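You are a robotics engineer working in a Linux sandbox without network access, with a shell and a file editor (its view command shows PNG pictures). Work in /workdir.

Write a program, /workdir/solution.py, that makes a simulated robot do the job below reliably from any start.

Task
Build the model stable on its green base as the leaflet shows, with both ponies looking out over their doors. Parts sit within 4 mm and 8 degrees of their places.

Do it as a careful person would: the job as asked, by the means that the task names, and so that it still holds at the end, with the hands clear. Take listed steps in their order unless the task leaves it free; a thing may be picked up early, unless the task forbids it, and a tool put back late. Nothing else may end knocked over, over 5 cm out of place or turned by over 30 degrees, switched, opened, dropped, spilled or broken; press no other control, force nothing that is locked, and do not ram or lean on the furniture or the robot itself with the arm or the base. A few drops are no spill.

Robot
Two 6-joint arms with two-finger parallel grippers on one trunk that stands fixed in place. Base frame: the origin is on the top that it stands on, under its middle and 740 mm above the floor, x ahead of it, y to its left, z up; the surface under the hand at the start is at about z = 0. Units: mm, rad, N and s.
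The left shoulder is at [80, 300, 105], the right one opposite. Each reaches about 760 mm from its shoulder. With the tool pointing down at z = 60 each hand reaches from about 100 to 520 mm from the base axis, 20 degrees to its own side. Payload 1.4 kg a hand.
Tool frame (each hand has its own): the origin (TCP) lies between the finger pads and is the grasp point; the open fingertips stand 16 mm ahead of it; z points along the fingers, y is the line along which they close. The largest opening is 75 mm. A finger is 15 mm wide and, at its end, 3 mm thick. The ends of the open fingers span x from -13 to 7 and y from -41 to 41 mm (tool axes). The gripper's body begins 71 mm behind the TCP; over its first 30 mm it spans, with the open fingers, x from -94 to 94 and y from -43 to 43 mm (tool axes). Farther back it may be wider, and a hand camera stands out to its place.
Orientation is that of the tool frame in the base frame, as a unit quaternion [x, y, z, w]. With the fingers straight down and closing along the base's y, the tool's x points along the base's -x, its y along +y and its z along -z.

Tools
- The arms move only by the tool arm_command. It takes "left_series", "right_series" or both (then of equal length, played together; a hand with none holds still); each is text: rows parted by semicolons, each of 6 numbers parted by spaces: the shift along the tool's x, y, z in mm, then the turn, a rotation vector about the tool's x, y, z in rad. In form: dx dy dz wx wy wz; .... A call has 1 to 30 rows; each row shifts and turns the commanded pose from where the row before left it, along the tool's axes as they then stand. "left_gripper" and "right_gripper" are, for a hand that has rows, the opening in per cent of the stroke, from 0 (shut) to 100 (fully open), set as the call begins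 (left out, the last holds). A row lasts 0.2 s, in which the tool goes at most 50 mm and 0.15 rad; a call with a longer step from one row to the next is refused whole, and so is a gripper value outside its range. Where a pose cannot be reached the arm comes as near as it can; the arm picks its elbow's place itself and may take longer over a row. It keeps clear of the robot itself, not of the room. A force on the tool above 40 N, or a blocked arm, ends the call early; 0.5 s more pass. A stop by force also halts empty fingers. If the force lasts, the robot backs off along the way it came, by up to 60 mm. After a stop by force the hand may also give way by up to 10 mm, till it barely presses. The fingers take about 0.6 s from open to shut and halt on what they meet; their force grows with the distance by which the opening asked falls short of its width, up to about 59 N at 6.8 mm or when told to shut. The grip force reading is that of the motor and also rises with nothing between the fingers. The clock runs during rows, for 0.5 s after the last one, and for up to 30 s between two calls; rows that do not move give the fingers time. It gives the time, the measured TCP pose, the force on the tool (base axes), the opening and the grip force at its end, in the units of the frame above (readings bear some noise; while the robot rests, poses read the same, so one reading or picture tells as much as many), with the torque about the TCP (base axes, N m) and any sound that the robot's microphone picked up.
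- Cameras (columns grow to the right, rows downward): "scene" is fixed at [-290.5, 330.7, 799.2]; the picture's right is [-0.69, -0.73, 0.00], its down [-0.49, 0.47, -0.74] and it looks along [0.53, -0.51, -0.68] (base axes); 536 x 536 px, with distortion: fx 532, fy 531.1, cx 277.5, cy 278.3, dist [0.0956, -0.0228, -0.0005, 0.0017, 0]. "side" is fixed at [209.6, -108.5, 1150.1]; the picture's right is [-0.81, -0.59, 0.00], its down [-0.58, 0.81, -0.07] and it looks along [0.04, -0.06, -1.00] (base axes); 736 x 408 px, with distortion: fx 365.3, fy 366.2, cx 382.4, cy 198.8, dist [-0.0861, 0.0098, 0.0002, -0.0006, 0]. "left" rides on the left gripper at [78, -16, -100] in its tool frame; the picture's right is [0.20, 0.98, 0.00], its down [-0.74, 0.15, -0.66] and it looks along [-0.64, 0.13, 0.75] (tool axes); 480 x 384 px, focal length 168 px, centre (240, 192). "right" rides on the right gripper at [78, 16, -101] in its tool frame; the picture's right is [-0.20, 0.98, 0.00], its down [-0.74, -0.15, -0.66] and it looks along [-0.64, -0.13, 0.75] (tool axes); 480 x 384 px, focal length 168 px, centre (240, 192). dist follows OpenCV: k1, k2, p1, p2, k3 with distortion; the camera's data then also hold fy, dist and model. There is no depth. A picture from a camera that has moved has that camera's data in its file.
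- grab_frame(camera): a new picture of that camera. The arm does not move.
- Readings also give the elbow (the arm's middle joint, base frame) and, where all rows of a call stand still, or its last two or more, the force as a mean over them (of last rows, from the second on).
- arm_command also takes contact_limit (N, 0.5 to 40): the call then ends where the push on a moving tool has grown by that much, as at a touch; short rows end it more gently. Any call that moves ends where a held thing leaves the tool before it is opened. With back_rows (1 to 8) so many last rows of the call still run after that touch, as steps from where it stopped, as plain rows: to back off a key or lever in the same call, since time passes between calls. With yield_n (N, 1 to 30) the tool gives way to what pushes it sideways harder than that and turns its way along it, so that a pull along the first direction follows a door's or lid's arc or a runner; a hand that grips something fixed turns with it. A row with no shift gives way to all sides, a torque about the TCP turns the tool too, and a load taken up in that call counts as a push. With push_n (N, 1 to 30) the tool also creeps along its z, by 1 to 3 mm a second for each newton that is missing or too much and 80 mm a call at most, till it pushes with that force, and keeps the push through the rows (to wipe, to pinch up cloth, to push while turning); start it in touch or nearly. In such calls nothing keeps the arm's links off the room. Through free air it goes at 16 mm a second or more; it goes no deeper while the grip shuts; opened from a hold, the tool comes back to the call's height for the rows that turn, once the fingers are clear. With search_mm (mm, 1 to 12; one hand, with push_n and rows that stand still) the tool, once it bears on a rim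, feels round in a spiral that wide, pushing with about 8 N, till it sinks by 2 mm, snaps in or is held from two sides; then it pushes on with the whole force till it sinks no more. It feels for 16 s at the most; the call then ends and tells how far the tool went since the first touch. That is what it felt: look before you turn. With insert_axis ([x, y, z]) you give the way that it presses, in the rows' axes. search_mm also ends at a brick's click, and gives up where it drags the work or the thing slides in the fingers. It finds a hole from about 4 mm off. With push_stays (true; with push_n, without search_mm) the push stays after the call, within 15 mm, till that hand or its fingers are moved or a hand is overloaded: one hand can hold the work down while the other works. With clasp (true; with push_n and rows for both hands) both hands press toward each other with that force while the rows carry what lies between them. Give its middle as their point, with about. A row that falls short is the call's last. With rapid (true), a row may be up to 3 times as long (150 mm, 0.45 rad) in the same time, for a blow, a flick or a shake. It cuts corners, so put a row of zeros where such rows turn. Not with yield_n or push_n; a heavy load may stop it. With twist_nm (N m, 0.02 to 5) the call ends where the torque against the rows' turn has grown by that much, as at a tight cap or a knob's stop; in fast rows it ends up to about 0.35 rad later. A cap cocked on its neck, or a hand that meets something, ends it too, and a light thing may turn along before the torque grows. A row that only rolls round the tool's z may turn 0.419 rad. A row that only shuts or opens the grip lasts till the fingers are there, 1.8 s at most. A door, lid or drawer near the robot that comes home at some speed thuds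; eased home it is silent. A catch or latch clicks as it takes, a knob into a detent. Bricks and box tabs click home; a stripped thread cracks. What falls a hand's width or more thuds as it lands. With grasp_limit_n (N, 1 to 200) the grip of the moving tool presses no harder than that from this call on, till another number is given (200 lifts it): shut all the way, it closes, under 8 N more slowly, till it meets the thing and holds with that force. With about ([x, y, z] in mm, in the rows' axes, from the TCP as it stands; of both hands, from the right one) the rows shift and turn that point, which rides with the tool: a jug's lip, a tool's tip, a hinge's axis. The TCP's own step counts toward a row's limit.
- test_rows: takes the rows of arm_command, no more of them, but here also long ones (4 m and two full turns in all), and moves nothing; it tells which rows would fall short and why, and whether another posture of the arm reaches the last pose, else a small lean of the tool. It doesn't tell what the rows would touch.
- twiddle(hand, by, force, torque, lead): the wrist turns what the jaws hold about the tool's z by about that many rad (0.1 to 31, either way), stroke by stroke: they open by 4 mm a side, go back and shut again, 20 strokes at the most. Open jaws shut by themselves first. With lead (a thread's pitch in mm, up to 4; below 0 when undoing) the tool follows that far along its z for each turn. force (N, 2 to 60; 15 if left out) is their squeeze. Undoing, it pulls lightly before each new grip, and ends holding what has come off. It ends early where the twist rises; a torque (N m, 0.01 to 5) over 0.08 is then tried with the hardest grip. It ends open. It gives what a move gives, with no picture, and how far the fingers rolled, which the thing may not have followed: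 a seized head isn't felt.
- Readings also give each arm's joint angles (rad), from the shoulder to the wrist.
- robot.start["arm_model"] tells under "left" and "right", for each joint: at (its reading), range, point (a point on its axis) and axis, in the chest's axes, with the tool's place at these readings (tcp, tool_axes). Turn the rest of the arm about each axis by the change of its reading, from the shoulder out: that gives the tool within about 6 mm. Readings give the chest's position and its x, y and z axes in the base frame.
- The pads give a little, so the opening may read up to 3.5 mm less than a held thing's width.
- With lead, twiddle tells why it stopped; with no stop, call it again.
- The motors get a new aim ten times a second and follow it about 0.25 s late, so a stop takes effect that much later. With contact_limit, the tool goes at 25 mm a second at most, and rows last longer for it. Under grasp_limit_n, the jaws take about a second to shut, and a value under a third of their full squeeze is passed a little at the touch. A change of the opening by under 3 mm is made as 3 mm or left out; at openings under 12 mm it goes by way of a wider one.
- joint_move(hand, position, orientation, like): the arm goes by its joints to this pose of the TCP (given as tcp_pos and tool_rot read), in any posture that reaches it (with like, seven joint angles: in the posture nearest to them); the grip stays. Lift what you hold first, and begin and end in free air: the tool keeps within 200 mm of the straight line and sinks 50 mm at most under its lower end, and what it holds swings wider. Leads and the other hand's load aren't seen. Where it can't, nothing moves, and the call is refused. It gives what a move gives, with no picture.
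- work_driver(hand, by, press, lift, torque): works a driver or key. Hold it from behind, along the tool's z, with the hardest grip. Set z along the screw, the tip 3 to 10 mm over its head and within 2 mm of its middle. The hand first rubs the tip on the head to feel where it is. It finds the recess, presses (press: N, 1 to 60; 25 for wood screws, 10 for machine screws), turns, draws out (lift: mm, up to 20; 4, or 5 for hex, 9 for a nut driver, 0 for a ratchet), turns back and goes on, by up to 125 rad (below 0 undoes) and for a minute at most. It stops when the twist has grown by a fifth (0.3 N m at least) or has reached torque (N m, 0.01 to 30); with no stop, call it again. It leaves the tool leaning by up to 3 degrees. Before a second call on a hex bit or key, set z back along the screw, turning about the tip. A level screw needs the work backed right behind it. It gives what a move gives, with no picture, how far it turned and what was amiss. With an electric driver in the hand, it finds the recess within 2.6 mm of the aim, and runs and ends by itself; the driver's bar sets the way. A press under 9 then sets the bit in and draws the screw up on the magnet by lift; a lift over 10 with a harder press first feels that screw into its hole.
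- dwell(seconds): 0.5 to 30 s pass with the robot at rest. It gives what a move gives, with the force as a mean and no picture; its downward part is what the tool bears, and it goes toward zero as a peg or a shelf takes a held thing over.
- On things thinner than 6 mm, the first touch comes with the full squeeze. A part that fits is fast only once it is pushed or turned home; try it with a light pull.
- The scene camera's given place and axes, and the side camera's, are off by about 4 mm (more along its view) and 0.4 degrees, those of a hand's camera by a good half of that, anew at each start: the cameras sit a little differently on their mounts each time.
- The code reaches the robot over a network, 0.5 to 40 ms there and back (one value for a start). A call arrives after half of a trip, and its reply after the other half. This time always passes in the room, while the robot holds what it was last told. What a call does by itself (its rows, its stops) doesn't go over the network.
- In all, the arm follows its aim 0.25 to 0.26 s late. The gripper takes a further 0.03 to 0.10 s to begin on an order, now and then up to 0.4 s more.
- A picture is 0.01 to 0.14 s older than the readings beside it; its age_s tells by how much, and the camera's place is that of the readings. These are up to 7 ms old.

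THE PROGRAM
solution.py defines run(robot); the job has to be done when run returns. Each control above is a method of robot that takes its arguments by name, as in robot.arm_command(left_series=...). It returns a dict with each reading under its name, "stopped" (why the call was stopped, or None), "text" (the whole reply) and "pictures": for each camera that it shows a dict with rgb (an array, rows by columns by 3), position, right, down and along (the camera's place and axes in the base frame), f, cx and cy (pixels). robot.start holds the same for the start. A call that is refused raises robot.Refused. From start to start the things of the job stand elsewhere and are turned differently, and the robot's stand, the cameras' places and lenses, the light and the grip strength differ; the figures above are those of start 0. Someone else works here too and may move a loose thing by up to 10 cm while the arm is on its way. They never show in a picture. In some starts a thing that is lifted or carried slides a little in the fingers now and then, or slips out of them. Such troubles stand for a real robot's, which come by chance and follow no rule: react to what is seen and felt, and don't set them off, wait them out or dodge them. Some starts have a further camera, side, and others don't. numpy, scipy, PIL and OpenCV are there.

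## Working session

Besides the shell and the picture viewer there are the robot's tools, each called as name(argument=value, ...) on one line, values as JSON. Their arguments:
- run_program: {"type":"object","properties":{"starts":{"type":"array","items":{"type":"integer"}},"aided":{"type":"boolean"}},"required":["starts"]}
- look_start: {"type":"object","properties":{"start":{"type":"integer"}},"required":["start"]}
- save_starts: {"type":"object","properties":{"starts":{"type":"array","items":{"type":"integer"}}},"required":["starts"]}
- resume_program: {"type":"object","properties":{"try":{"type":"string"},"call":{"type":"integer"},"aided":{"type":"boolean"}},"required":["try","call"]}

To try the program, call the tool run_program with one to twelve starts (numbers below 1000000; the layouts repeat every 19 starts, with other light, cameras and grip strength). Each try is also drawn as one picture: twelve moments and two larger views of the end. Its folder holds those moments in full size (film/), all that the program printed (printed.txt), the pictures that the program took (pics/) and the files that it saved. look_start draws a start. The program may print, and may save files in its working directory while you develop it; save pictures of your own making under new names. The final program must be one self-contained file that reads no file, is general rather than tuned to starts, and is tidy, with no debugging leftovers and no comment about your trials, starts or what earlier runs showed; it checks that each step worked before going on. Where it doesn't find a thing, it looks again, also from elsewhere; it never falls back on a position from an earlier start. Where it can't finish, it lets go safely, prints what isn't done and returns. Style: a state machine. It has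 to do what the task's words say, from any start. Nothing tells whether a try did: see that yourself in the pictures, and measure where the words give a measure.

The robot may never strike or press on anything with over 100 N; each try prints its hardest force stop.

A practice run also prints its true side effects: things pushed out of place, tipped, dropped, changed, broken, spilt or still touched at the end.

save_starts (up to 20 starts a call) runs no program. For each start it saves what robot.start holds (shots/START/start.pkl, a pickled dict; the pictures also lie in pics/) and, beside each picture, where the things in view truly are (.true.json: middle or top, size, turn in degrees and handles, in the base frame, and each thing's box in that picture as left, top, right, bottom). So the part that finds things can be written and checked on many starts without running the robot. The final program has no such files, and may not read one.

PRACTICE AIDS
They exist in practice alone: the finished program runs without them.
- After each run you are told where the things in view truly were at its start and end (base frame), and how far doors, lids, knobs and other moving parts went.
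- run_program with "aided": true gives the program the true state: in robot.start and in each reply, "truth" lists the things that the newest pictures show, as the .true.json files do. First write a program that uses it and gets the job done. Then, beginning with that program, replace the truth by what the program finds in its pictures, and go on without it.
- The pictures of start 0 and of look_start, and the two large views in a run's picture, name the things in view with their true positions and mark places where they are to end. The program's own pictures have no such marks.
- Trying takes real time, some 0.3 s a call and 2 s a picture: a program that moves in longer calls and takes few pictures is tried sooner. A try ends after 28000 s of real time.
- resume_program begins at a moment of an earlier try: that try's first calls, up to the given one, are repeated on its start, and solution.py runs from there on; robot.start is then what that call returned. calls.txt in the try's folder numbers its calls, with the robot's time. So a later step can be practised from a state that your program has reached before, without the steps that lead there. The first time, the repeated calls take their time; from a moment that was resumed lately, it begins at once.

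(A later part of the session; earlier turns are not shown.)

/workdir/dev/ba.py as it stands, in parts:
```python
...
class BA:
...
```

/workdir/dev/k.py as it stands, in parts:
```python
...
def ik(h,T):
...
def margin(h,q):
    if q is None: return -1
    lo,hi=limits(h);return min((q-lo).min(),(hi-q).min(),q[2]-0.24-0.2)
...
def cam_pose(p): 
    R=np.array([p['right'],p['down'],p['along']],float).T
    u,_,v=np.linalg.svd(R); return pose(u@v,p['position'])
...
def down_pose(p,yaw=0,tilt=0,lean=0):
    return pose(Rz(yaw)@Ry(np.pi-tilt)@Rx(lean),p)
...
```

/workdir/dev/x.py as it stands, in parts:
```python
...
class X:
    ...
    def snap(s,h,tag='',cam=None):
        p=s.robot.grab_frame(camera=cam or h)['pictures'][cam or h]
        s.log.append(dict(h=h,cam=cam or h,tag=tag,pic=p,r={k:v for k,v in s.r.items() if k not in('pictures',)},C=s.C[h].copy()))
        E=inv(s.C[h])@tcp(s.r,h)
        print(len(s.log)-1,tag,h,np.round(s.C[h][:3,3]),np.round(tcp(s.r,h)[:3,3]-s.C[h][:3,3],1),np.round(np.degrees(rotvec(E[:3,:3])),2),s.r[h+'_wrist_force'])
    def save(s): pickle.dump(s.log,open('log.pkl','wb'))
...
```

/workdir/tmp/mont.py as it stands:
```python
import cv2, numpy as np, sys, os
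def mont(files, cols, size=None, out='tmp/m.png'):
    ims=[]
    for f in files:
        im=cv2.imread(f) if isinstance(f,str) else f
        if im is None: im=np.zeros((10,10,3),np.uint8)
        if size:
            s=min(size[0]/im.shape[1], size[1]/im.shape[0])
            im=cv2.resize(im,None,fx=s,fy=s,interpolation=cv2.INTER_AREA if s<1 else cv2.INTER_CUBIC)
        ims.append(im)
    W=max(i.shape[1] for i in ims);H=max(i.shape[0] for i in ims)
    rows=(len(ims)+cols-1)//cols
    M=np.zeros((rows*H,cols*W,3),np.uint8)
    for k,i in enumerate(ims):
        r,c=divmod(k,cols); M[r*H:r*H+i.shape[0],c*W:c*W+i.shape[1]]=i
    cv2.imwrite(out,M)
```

View /workdir/tmp/m.png

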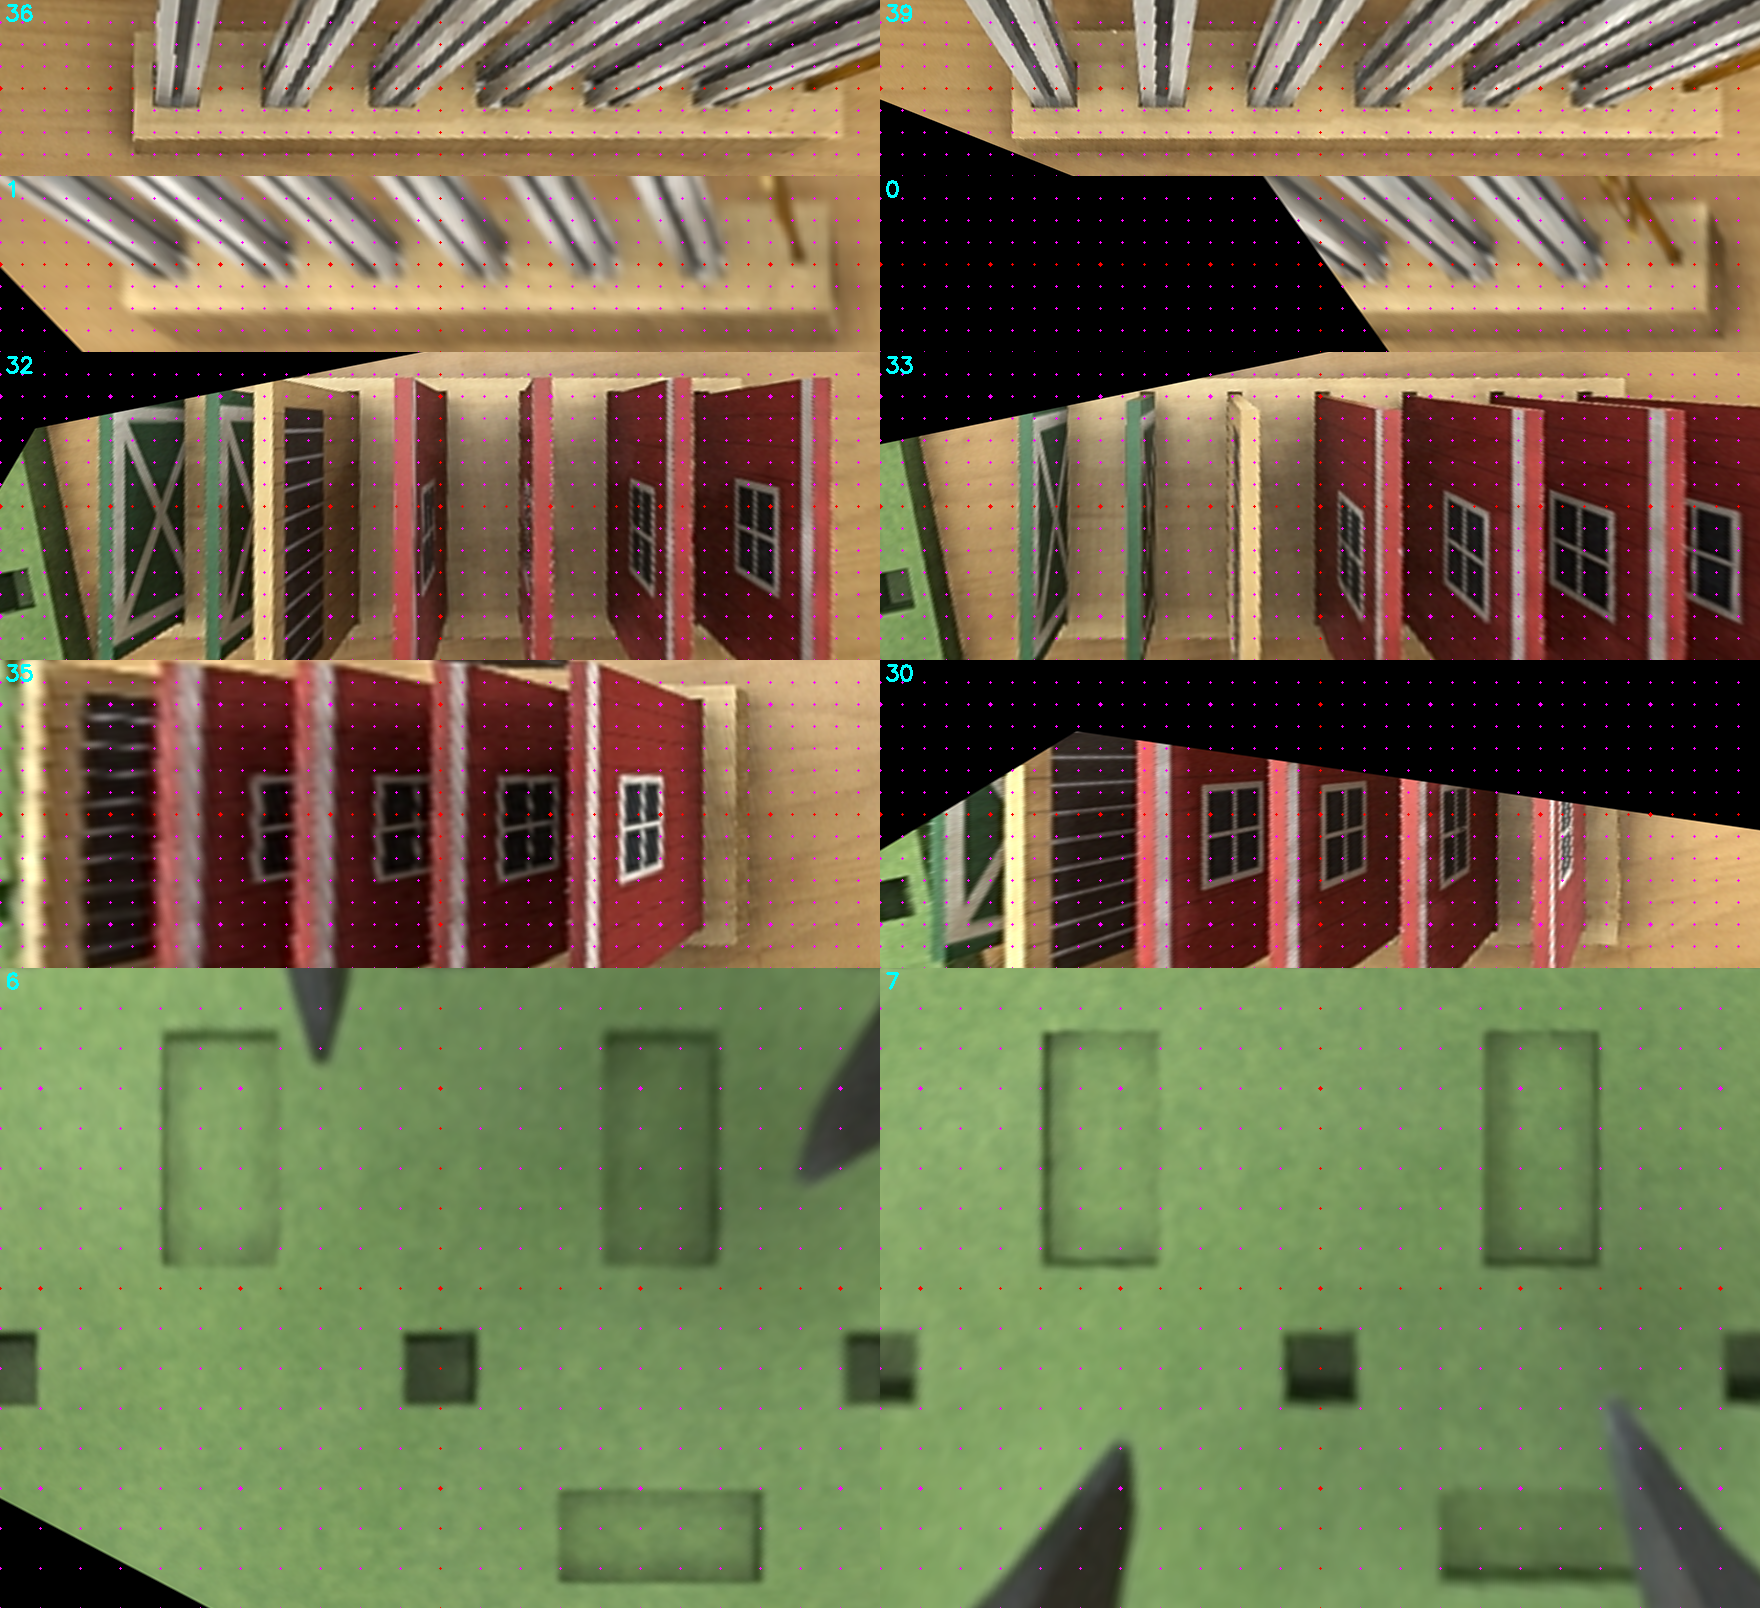

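```bash
cd /workdir
cat > solution.py <<'E'
import sys; sys.path.insert(0,'/workdir/dev')
from x import *
D=np.radians
def run(robot):
    x=X(robot)
    def v(h,p,yaw=0,tilt=0,lean=0,tag='',snap=False,lin=False,**kw):
        T=down_pose(p,D(yaw),D(tilt),D(lean))
        if margin(h,ik(h,T))<0.01: print('skip',p,yaw,tilt);return
        (x.lgo if lin else x.jgo)(h,T,**kw)
        print(p,x.r[h+'_tcp_pos'],x.r[h+'_wrist_force'],x.r['stopped'])
        if snap: x.snap(h,tag)
    h='right'
    v(h,(405,-210,100),right_gripper=0)
    v(h,(405,-210,21),lin=True,snap=True)
    for X_ in range(395,355,-5):
        v(h,(X_,-210,21),lin=True,contact_limit=15)
        if x.r['stopped']: break
    x.snap(h)
    v(h,(405,-210,21),lin=True)
    v(h,(405,-210,120),lin=True)
    h='left'
    v(h,(330,300,120),80,left_gripper=0)
    v(h,(275,240,120),170-90)
    v(h,(275,240,25),80,lin=True,snap=True)
    for Y in range(215,175,-5):
        v(h,(275,Y,25),80,lin=True,contact_limit=15)
        if x.r['stopped']: break
    v(h,(275,240,25),80,lin=True)
    v(h,(275,260,120),80,lin=True,snap=True)
    x.save()
E
```

```text
(no output)
```

run_program(starts=[0])

```text
start 0: the program ran to its end; ended at 29 s after 29 calls; force stops 0; side effects: none; picture: runs/005_start0/film.png
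truly, at the start (base frame, mm): stable base middle [253.0, -212.0, 8.0], turned 2.0 degrees; grooved post middle [440.0, 147.0, 64.0], turned -87.0 degrees; grooved post middle [443.0, 100.0, 64.0], turned -87.0 degrees; grooved post middle [446.0, 52.0, 64.0], turned -87.0 degrees; grooved post middle [448.0, 4.0, 64.0], turned -87.0 degrees; grooved post middle [451.0, -44.0, 64.0], turned -87.0 degrees; grooved post middle [454.0, -92.0, 64.0], turned -87.0 degrees; red wall middle [263.0, 182.0, 55.0], turned -9.0 degrees; red wall middle [257.0, 143.0, 55.0], turned -9.0 degrees; red wall middle [250.0, 105.0, 55.0], turned -9.0 degrees; red wall middle [244.0, 66.0, 55.0], turned -9.0 degrees; stall divider middle [238.0, 28.0, 55.0], turned -9.0 degrees; green half door middle [231.0, -11.0, 33.0], turned -9.0 degrees; green half door middle [225.0, -49.0, 33.0], turned -9.0 degrees; brown pony middle [75.0, -598.0, 39.0], turned 6.0 degrees; grey pony middle [120.0, -403.0, 39.0], turned 29.0 degrees
truly, at the end (base frame, mm): stable base middle [242.0, -211.0, 8.0], turned 3.0 degrees; grooved post middle [440.0, 147.0, 64.0], turned -87.0 degrees; grooved post middle [443.0, 100.0, 64.0], turned -87.0 degrees; grooved post middle [446.0, 52.0, 64.0], turned -87.0 degrees; grooved post middle [448.0, 4.0, 64.0], turned -87.0 degrees; grooved post middle [451.0, -44.0, 64.0], turned -87.0 degrees; grooved post middle [454.0, -92.0, 64.0], turned -87.0 degrees; red wall middle [264.0, 168.0, 55.0], turned -10.0 degrees; red wall middle [257.0, 130.0, 55.0], turned -10.0 degrees; red wall middle [250.0, 92.0, 55.0], turned -10.0 degrees; red wall middle [243.0, 53.0, 55.0], turned -10.0 degrees; stall divider middle [236.0, 15.0, 55.0], turned -10.0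 degrees; green half door middle [229.0, -24.0, 33.0], turned -10.0 degrees; green half door middle [222.0, -62.0, 33.0], turned -10.0 degrees; brown pony middle [75.0, -598.0, 39.0], turned 6.0 degrees; grey pony middle [120.0, -403.0, 39.0], turned 29.0 degrees
(405, -210, 100) [404.0, -210.6, 105.0] [0.5, -0.5, 1.1] None
(405, -210, 21) [405.8, -210.7, 26.3] [-0.2, -0.5, 1.0] None
0  right [ 405. -210.   21.] [ 0.8 -0.7  5.3] [-0.57 -0.57 -0.11] [-0.2, -0.5, 1.0]
(395, -210, 21) [393.7, -212.4, 16.6] [2.6, -0.5, 0.6] None
(390, -210, 21) [389.7, -212.4, 16.7] [2.7, -0.2, -0.4] None
(385, -210, 21) [389.3, -212.3, 16.7] [2.4, -1.0, -0.1] None
(380, -210, 21) [388.9, -212.3, 16.6] [3.2, -1.4, 0.6] None
(375, -210, 21) [386.6, -211.4, 18.0] [3.6, -0.4, -0.3] None
(370, -210, 21) [383.3, -210.1, 19.1] [4.8, -0.6, 0.5] None
(365, -210, 21) [379.5, -209.4, 20.1] [4.5, -0.1, 0.9] None
(360, -210, 21) [375.9, -209.8, 20.2] [3.8, 0.1, 0.7] None
1  right [ 360. -210.   21.] [15.9  0.2 -0.8] [-0.8  -2.75  0.  ] [3.8, 0.1, 0.7]
(405, -210, 21) [405.3, -208.7, 23.0] [-1.8, -0.2, -0.8] None
(405, -210, 120) [407.2, -208.5, 110.3] [-0.6, 0.6, -0.6] None
(330, 300, 120) [329.2, 297.4, 119.8] [1.0, 0.5, 0.2] None
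(275, 240, 120) [278.4, 239.0, 121.8] [1.4, 0.5, 0.8] None
(275, 240, 25) [275.4, 238.9, 30.0] [0.7, 0.3, 0.7] None
2  left [275. 240.  25.] [ 0.4 -1.1  5. ] [0.37 0.46 0.3 ] [0.7, 0.3, 0.7]
(275, 215, 25) [272.5, 215.2, 27.0] [0.4, 0.4, -0.1] None
(275, 210, 25) [271.5, 209.9, 25.3] [-0.7, 0.9, 0.3] None
(275, 205, 25) [270.1, 205.2, 24.5] [-0.9, 0.8, -0.9] None
(275, 200, 25) [269.6, 202.5, 24.4] [-1.1, 2.6, -1.3] None
(275, 195, 25) [270.7, 200.4, 23.8] [-1.6, 3.0, 0.3] None
(275, 190, 25) [270.9, 197.0, 23.6] [-0.4, 2.9, 1.4] None
(275, 185, 25) [270.8, 192.1, 23.5] [-1.7, 2.5, -0.3] None
(275, 180, 25) [271.8, 187.5, 23.7] [-2.1, 2.8, -0.6] None
(275, 240, 25) [276.9, 242.4, 25.1] [1.8, -1.0, 1.0] None
(275, 260, 120) [275.8, 262.4, 116.7] [-0.1, -0.1, -1.6] None
3  left [275. 260. 120.] [ 0.8  2.4 -3.3] [-0.57 -0.93 -0.02] [-0.1, -0.1, -1.6]
```

```bash
cd /workdir
cat > solution.py <<'E'
import sys; sys.path.insert(0,'/workdir/dev')
from x import *
D=np.radians
def run(robot):
    x=X(robot)
    def v(h,p,yaw=0,tilt=0,lean=0,tag='',snap=True,lin=False,**kw):
        T=down_pose(p,D(yaw),D(tilt),D(lean))
        if margin(h,ik(h,T))<0.01: print('skip',p,yaw,tilt);return
        (x.lgo if lin else x.jgo)(h,T,**kw)
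        if snap: x.snap(h,tag)
    h='right'
    v(h,(380,-300,200),0,20)
    v(h,(380,-160,140),0,5)
    v(h,(340,-200,160),80,5)
    v(h,(300,-330,160),-90,0)
    v(h,(321,-440,130),-96,0)
    v(h,(321,-480,110),-96,0)
    v(h,(321,-400,115),84,0)
    v(h,(370,-430,115),-6,0)
    v(h,(321,-427,130),-6,0)
    v(h,(400,-480,190),-30,20)
    v(h,(480,-560,170),-30,25)
    v(h,(400,-600,170),-10,20)
    v(h,(480,-480,150),-70,20)
    v(h,(300,-560,130),-60,0)
    v(h,(260,-560,115),-10,0)
    v(h,(193,-590,115),-74,0)
    v(h,(193,-544,130),16,0)
    v(h,(300,-400,250),0,25,snap=False)
    v(h,(420,-160,100),60,20)
    v(h,(425,-40,100),80,20)
    v(h,(425,-60,70),80,20)
    v(h,(430,-50,110),20,15)
    v(h,(400,-130,170),20,20,snap=False)
    v(h,(460,-200,120),0,60)
    v(h,(470,-130,180),0,60)
    v(h,(470,-280,180),0,60)
    v(h,(470,-170,90),0,65)
    v(h,(400,-130,170),20,20,snap=False)
    x.snap(h,cam='scene');x.snap(h,cam='side')
    x.save()
E
python3 - <<'E'
import sys; sys.path.insert(0,'/workdir/dev')
from k import *
import pickle
d=pickle.load(open('shots/3/start.pkl','rb'));p=d['pictures']['scene'];T=cam_pose(p)
for n,u,z in(('cupola',(381,384),75),('roof',(319,407),8),('roof',(431,437),8),('trough',(258,428),16),('leaf',(343,347),0),('leaf',(418,288),280),('leaf',(365,162),280)):
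    r=T[:3,:3]@[(u[0]-p['cx'])/p['f'],(u[1]-p['cy'])/p['f'],1];print(n,(T[:3,3]+r*(z-T[2,3])/r[2]).round())
E
```

```text
cupola [ 555. -524.   75.]
roof [ 413. -509.    8.]
roof [ 640. -648.    8.]
trough [ 259. -534.   16.]
leaf [ 523. -349.    0.]
leaf [ 652. -428.  280.]
leaf [678.  16. 280.]
```

run_program(starts=[3])

```text
start 3: the program ran to its end; ended at 64 s after 55 calls; force stops 0; side effects: none; picture: runs/006_start3/film.png
truly, at the start (base frame, mm): stable base middle [360.0, -158.0, 8.0], turned 177.0 degrees; grooved post middle [474.0, 296.0, 64.0], turned -100.0 degrees; grooved post middle [465.0, 249.0, 64.0], turned -100.0 degrees; grooved post middle [457.0, 202.0, 64.0], turned -100.0 degrees; grooved post middle [448.0, 155.0, 64.0], turned -100.0 degrees; grooved post middle [440.0, 107.0, 64.0], turned -100.0 degrees; grooved post middle [431.0, 60.0, 64.0], turned -100.0 degrees; red wall middle [277.0, 276.0, 55.0], turned -16.0 degrees; red wall middle [266.0, 238.0, 55.0], turned -16.0 degrees; red wall middle [254.0, 201.0, 55.0], turned -16.0 degrees; red wall middle [243.0, 163.0, 55.0], turned -16.0 degrees; stall divider middle [232.0, 126.0, 55.0], turned -16.0 degrees; green half door middle [221.0, 89.0, 33.0], turned -16.0 degrees; green half door middle [210.0, 51.0, 33.0], turned -16.0 degrees; brown pony middle [321.0, -427.0, 39.0], turned -6.0 degrees; grey pony middle [193.0, -544.0, 39.0], turned -74.0 degrees
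truly, at the end (base frame, mm): stable base middle [360.0, -158.0, 8.0], turned 177.0 degrees; grooved post middle [474.0, 296.0, 64.0], turned -100.0 degrees; grooved post middle [465.0, 249.0, 64.0], turned -100.0 degrees; grooved post middle [457.0, 202.0, 64.0], turned -100.0 degrees; grooved post middle [448.0, 155.0, 64.0], turned -100.0 degrees; grooved post middle [440.0, 107.0, 64.0], turned -100.0 degrees; grooved post middle [431.0, 60.0, 64.0], turned -100.0 degrees; red wall middle [277.0, 276.0, 55.0], turned -16.0 degrees; red wall middle [266.0, 238.0, 55.0], turned -16.0 degrees; red wall middle [254.0, 201.0, 55.0], turned -16.0 degrees; red wall middle [243.0, 163.0, 55.0], turned -16.0 degrees; stall divider middle [232.0, 126.0, 55.0], turned -16.0 degrees; green half door middle [221.0, 89.0, 33.0], turned -16.0 degrees; green half door middle [210.0, 51.0, 33.0], turned -16.0 degrees; brown pony middle [321.0, -427.0, 39.0], turned -6.0 degrees; grey pony middle [193.0, -544.0, 39.0], turned -74.0 degrees
0  right [ 380. -300.  200.] [-0.8  2.5 -1.4] [-0.43  0.66  0.19] [1.1, 0.2, 0.8]
1  right [ 380. -160.  140.] [-1.7 -1.8  1.9] [-0.92 -0.39 -0.07] [-1.9, -1.8, -1.0]
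2  right [ 340. -200.  160.] [ 4.2 -0.4 -2. ] [0.36 0.33 0.78] [1.4, -0.3, 1.0]
3  right [ 300. -330.  160.] [ 4.4  0.3 -1.2] [-0.32  0.65 -0.81] [1.2, 0.7, 1.0]
4  right [ 321. -440.  130.] [-2.4  3.7  0.2] [0.19 0.48 0.  ] [-0.9, 1.8, -1.0]
5  right [ 321. -480.  110.] [-2.8  3.8  0.3] [0.26 0.39 0.16] [-1.4, 2.0, -0.3]
6  right [ 321. -400.  115.] [ 1.7  0.  -1.3] [-0.35 -0.47  0.81] [1.1, -1.2, 0.8]
7  right [ 370. -430.  115.] [0.3 0.5 1.8] [-0.04 -0.8  -0.61] [-0.4, -0.1, 0.0]
8  right [ 321. -427.  130.] [ 3.1 -0.6 -1.1] [-0.13 -0.34  0.19] [1.2, -1.0, 0.7]
9  right [ 400. -480.  190.] [-5.   5.   0.9] [-0.5   0.43 -0.77] [-1.0, 1.2, -1.4]
10  right [ 480. -560.  170.] [-0.1  2.1  5.8] [ 0.44 -0.95  0.37] [-2.7, 1.7, -1.3]
11  right [ 400. -600.  170.] [ 3.  -1.8 -8.1] [0.01 0.93 0.36] [0.3, -0.6, -0.5]
12  right [ 480. -480.  150.] [-0.4 -0.4  0.1] [-0.5   0.24 -0.08] [2.6, -2.1, 1.5]
13  right [ 300. -560.  130.] [ 0.2 -2.7 -3.6] [ 0.92 -0.    0.26] [1.5, -1.2, -0.6]
14  right [ 260. -560.  115.] [-2.3 -1.5 -2.2] [-0.49  0.96  0.55] [0.9, -1.2, 0.2]
15  right [ 193. -590.  115.] [-0.2  0.5 -1.4] [ 0.44  0.39 -0.83] [0.5, 0.3, 0.3]
16  right [ 193. -544.  130.] [-1.9 -1.9 -1.8] [-0.27  0.31  0.94] [0.8, -1.1, 0.9]
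17  right [ 420. -160.  100.] [-1.9 -2.2  4.1] [ 0.6  -0.04  0.36] [-1.5, -0.7, 0.6]
18  right [425. -40. 100.] [-0.8 -2.6  2.2] [ 0.87 -0.26  0.56] [-1.5, -1.5, -1.4]
19  right [425. -60.  70.] [-3.1 -0.2 -8.4] [-0.73  1.27  0.58] [2.3, 1.6, 0.4]
20  right [430. -50. 110.] [-0.2 -0.8  3.2] [-0.86 -0.79 -0.12] [-2.1, -1.7, -2.0]
21  right [ 460. -200.  120.] [ 0.4  3.  -2.8] [-0.71  0.67 -0.78] [1.4, 1.2, 0.2]
22  right [ 470. -130.  180.] [-1.7 -1.2 -0.2] [-0.47 -0.16 -0.13] [-1.7, -2.1, -1.5]
23  right [ 470. -280.  180.] [ 0.1 -1.4 -2. ] [0.48 0.92 0.38] [0.9, 0.7, 0.9]
24  right [ 470. -170.   90.] [ 0.9 -0.8  4.6] [-0.6  -0.25 -0.3 ] [1.0, 0.1, 0.4]
25  right [ 400. -130.  170.] [-0.2 -4.2  1. ] [ 0.75 -0.96  0.54] [-1.8, -0.8, -1.0]
26  right [ 400. -130.  170.] [-0.2 -4.2  1. ] [ 0.75 -0.96  0.54] [-1.8, -0.8, -1.0]
```

```bash
cd /workdir; python3 - <<'E'
import sys,pickle,cv2,numpy as np
sys.path.insert(0,'tmp')
from mont import mont
L=pickle.load(open('runs/006_start3/log.pkl','rb'))
f=lambda i,s,fl=False,y=(0,270):cv2.resize((L[i]['pic']['rgb'][y[0]:y[1],:,::-1][::-1,::-1] if fl else L[i]['pic']['rgb'][y[0]:y[1],:,::-1]).copy(),None,fx=s,fy=s,interpolation=cv2.INTER_CUBIC)
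mont([f(i,1.85,True) for i in (21,22,23,24)],2)
E
```

```text
(no output)
```

View /workdir/tmp/m.png

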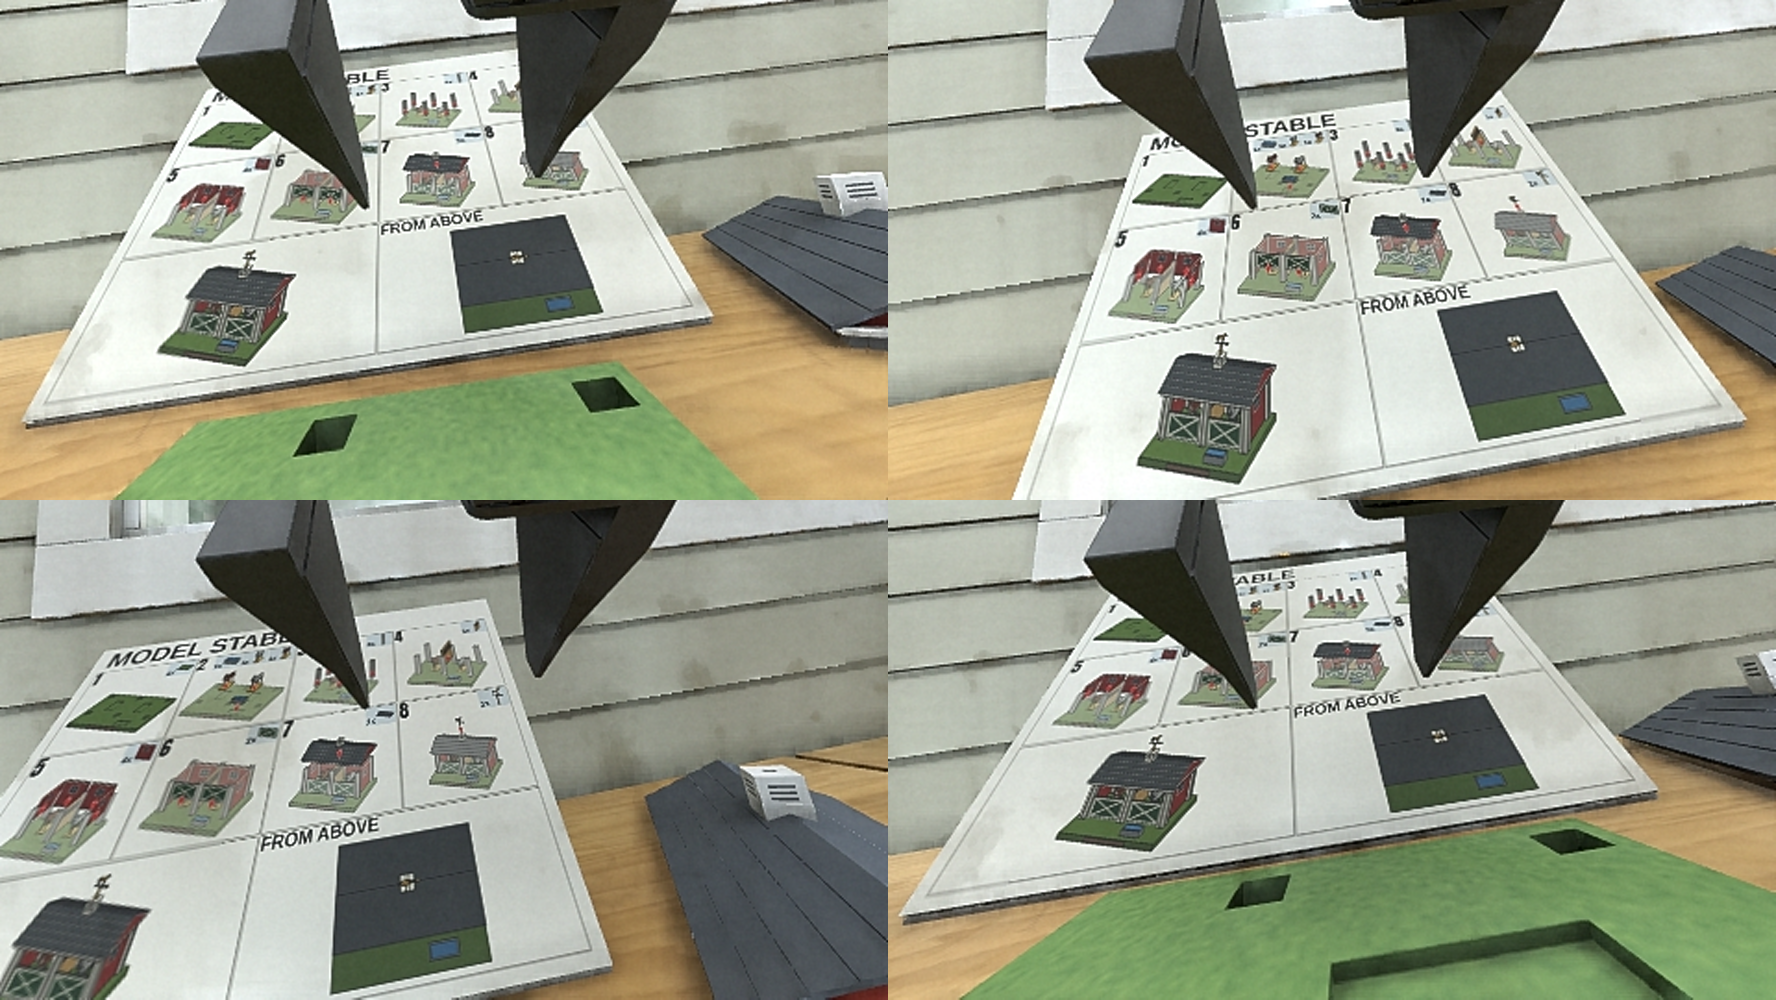

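```bash
cd /workdir; python3 - <<'E'
import sys,pickle,cv2,numpy as np
sys.path.insert(0,'tmp')
from mont import mont
L=pickle.load(open('runs/006_start3/log.pkl','rb'))
def f(i,s,x,y,w,h,fl=False):
    a=L[i]['pic']['rgb'][y:y+h,x:x+w,::-1]
    a=cv2.resize((a[::-1,::-1] if fl else a).copy(),None,fx=s,fy=s,interpolation=cv2.INTER_CUBIC);cv2.putText(a,str(i),(5,20),0,.7,(255,0,255),2);return a
mont([f(5,1.6,90,0,300,200),f(6,1.6,90,0,300,200),f(7,1.6,90,0,300,200),f(14,1.6,90,0,300,200),f(10,1.6,90,0,300,200),f(11,1.6,90,0,300,200),f(18,1.6,90,0,300,200),f(19,1.6,90,0,300,200),f(20,1.6,180,0,300,200),f(23,8,395,35,60,40,True),f(22,8,270,60,60,40,True),f(22,8,112,65,60,40,True)],4)
E
```

```text
(no output)
```

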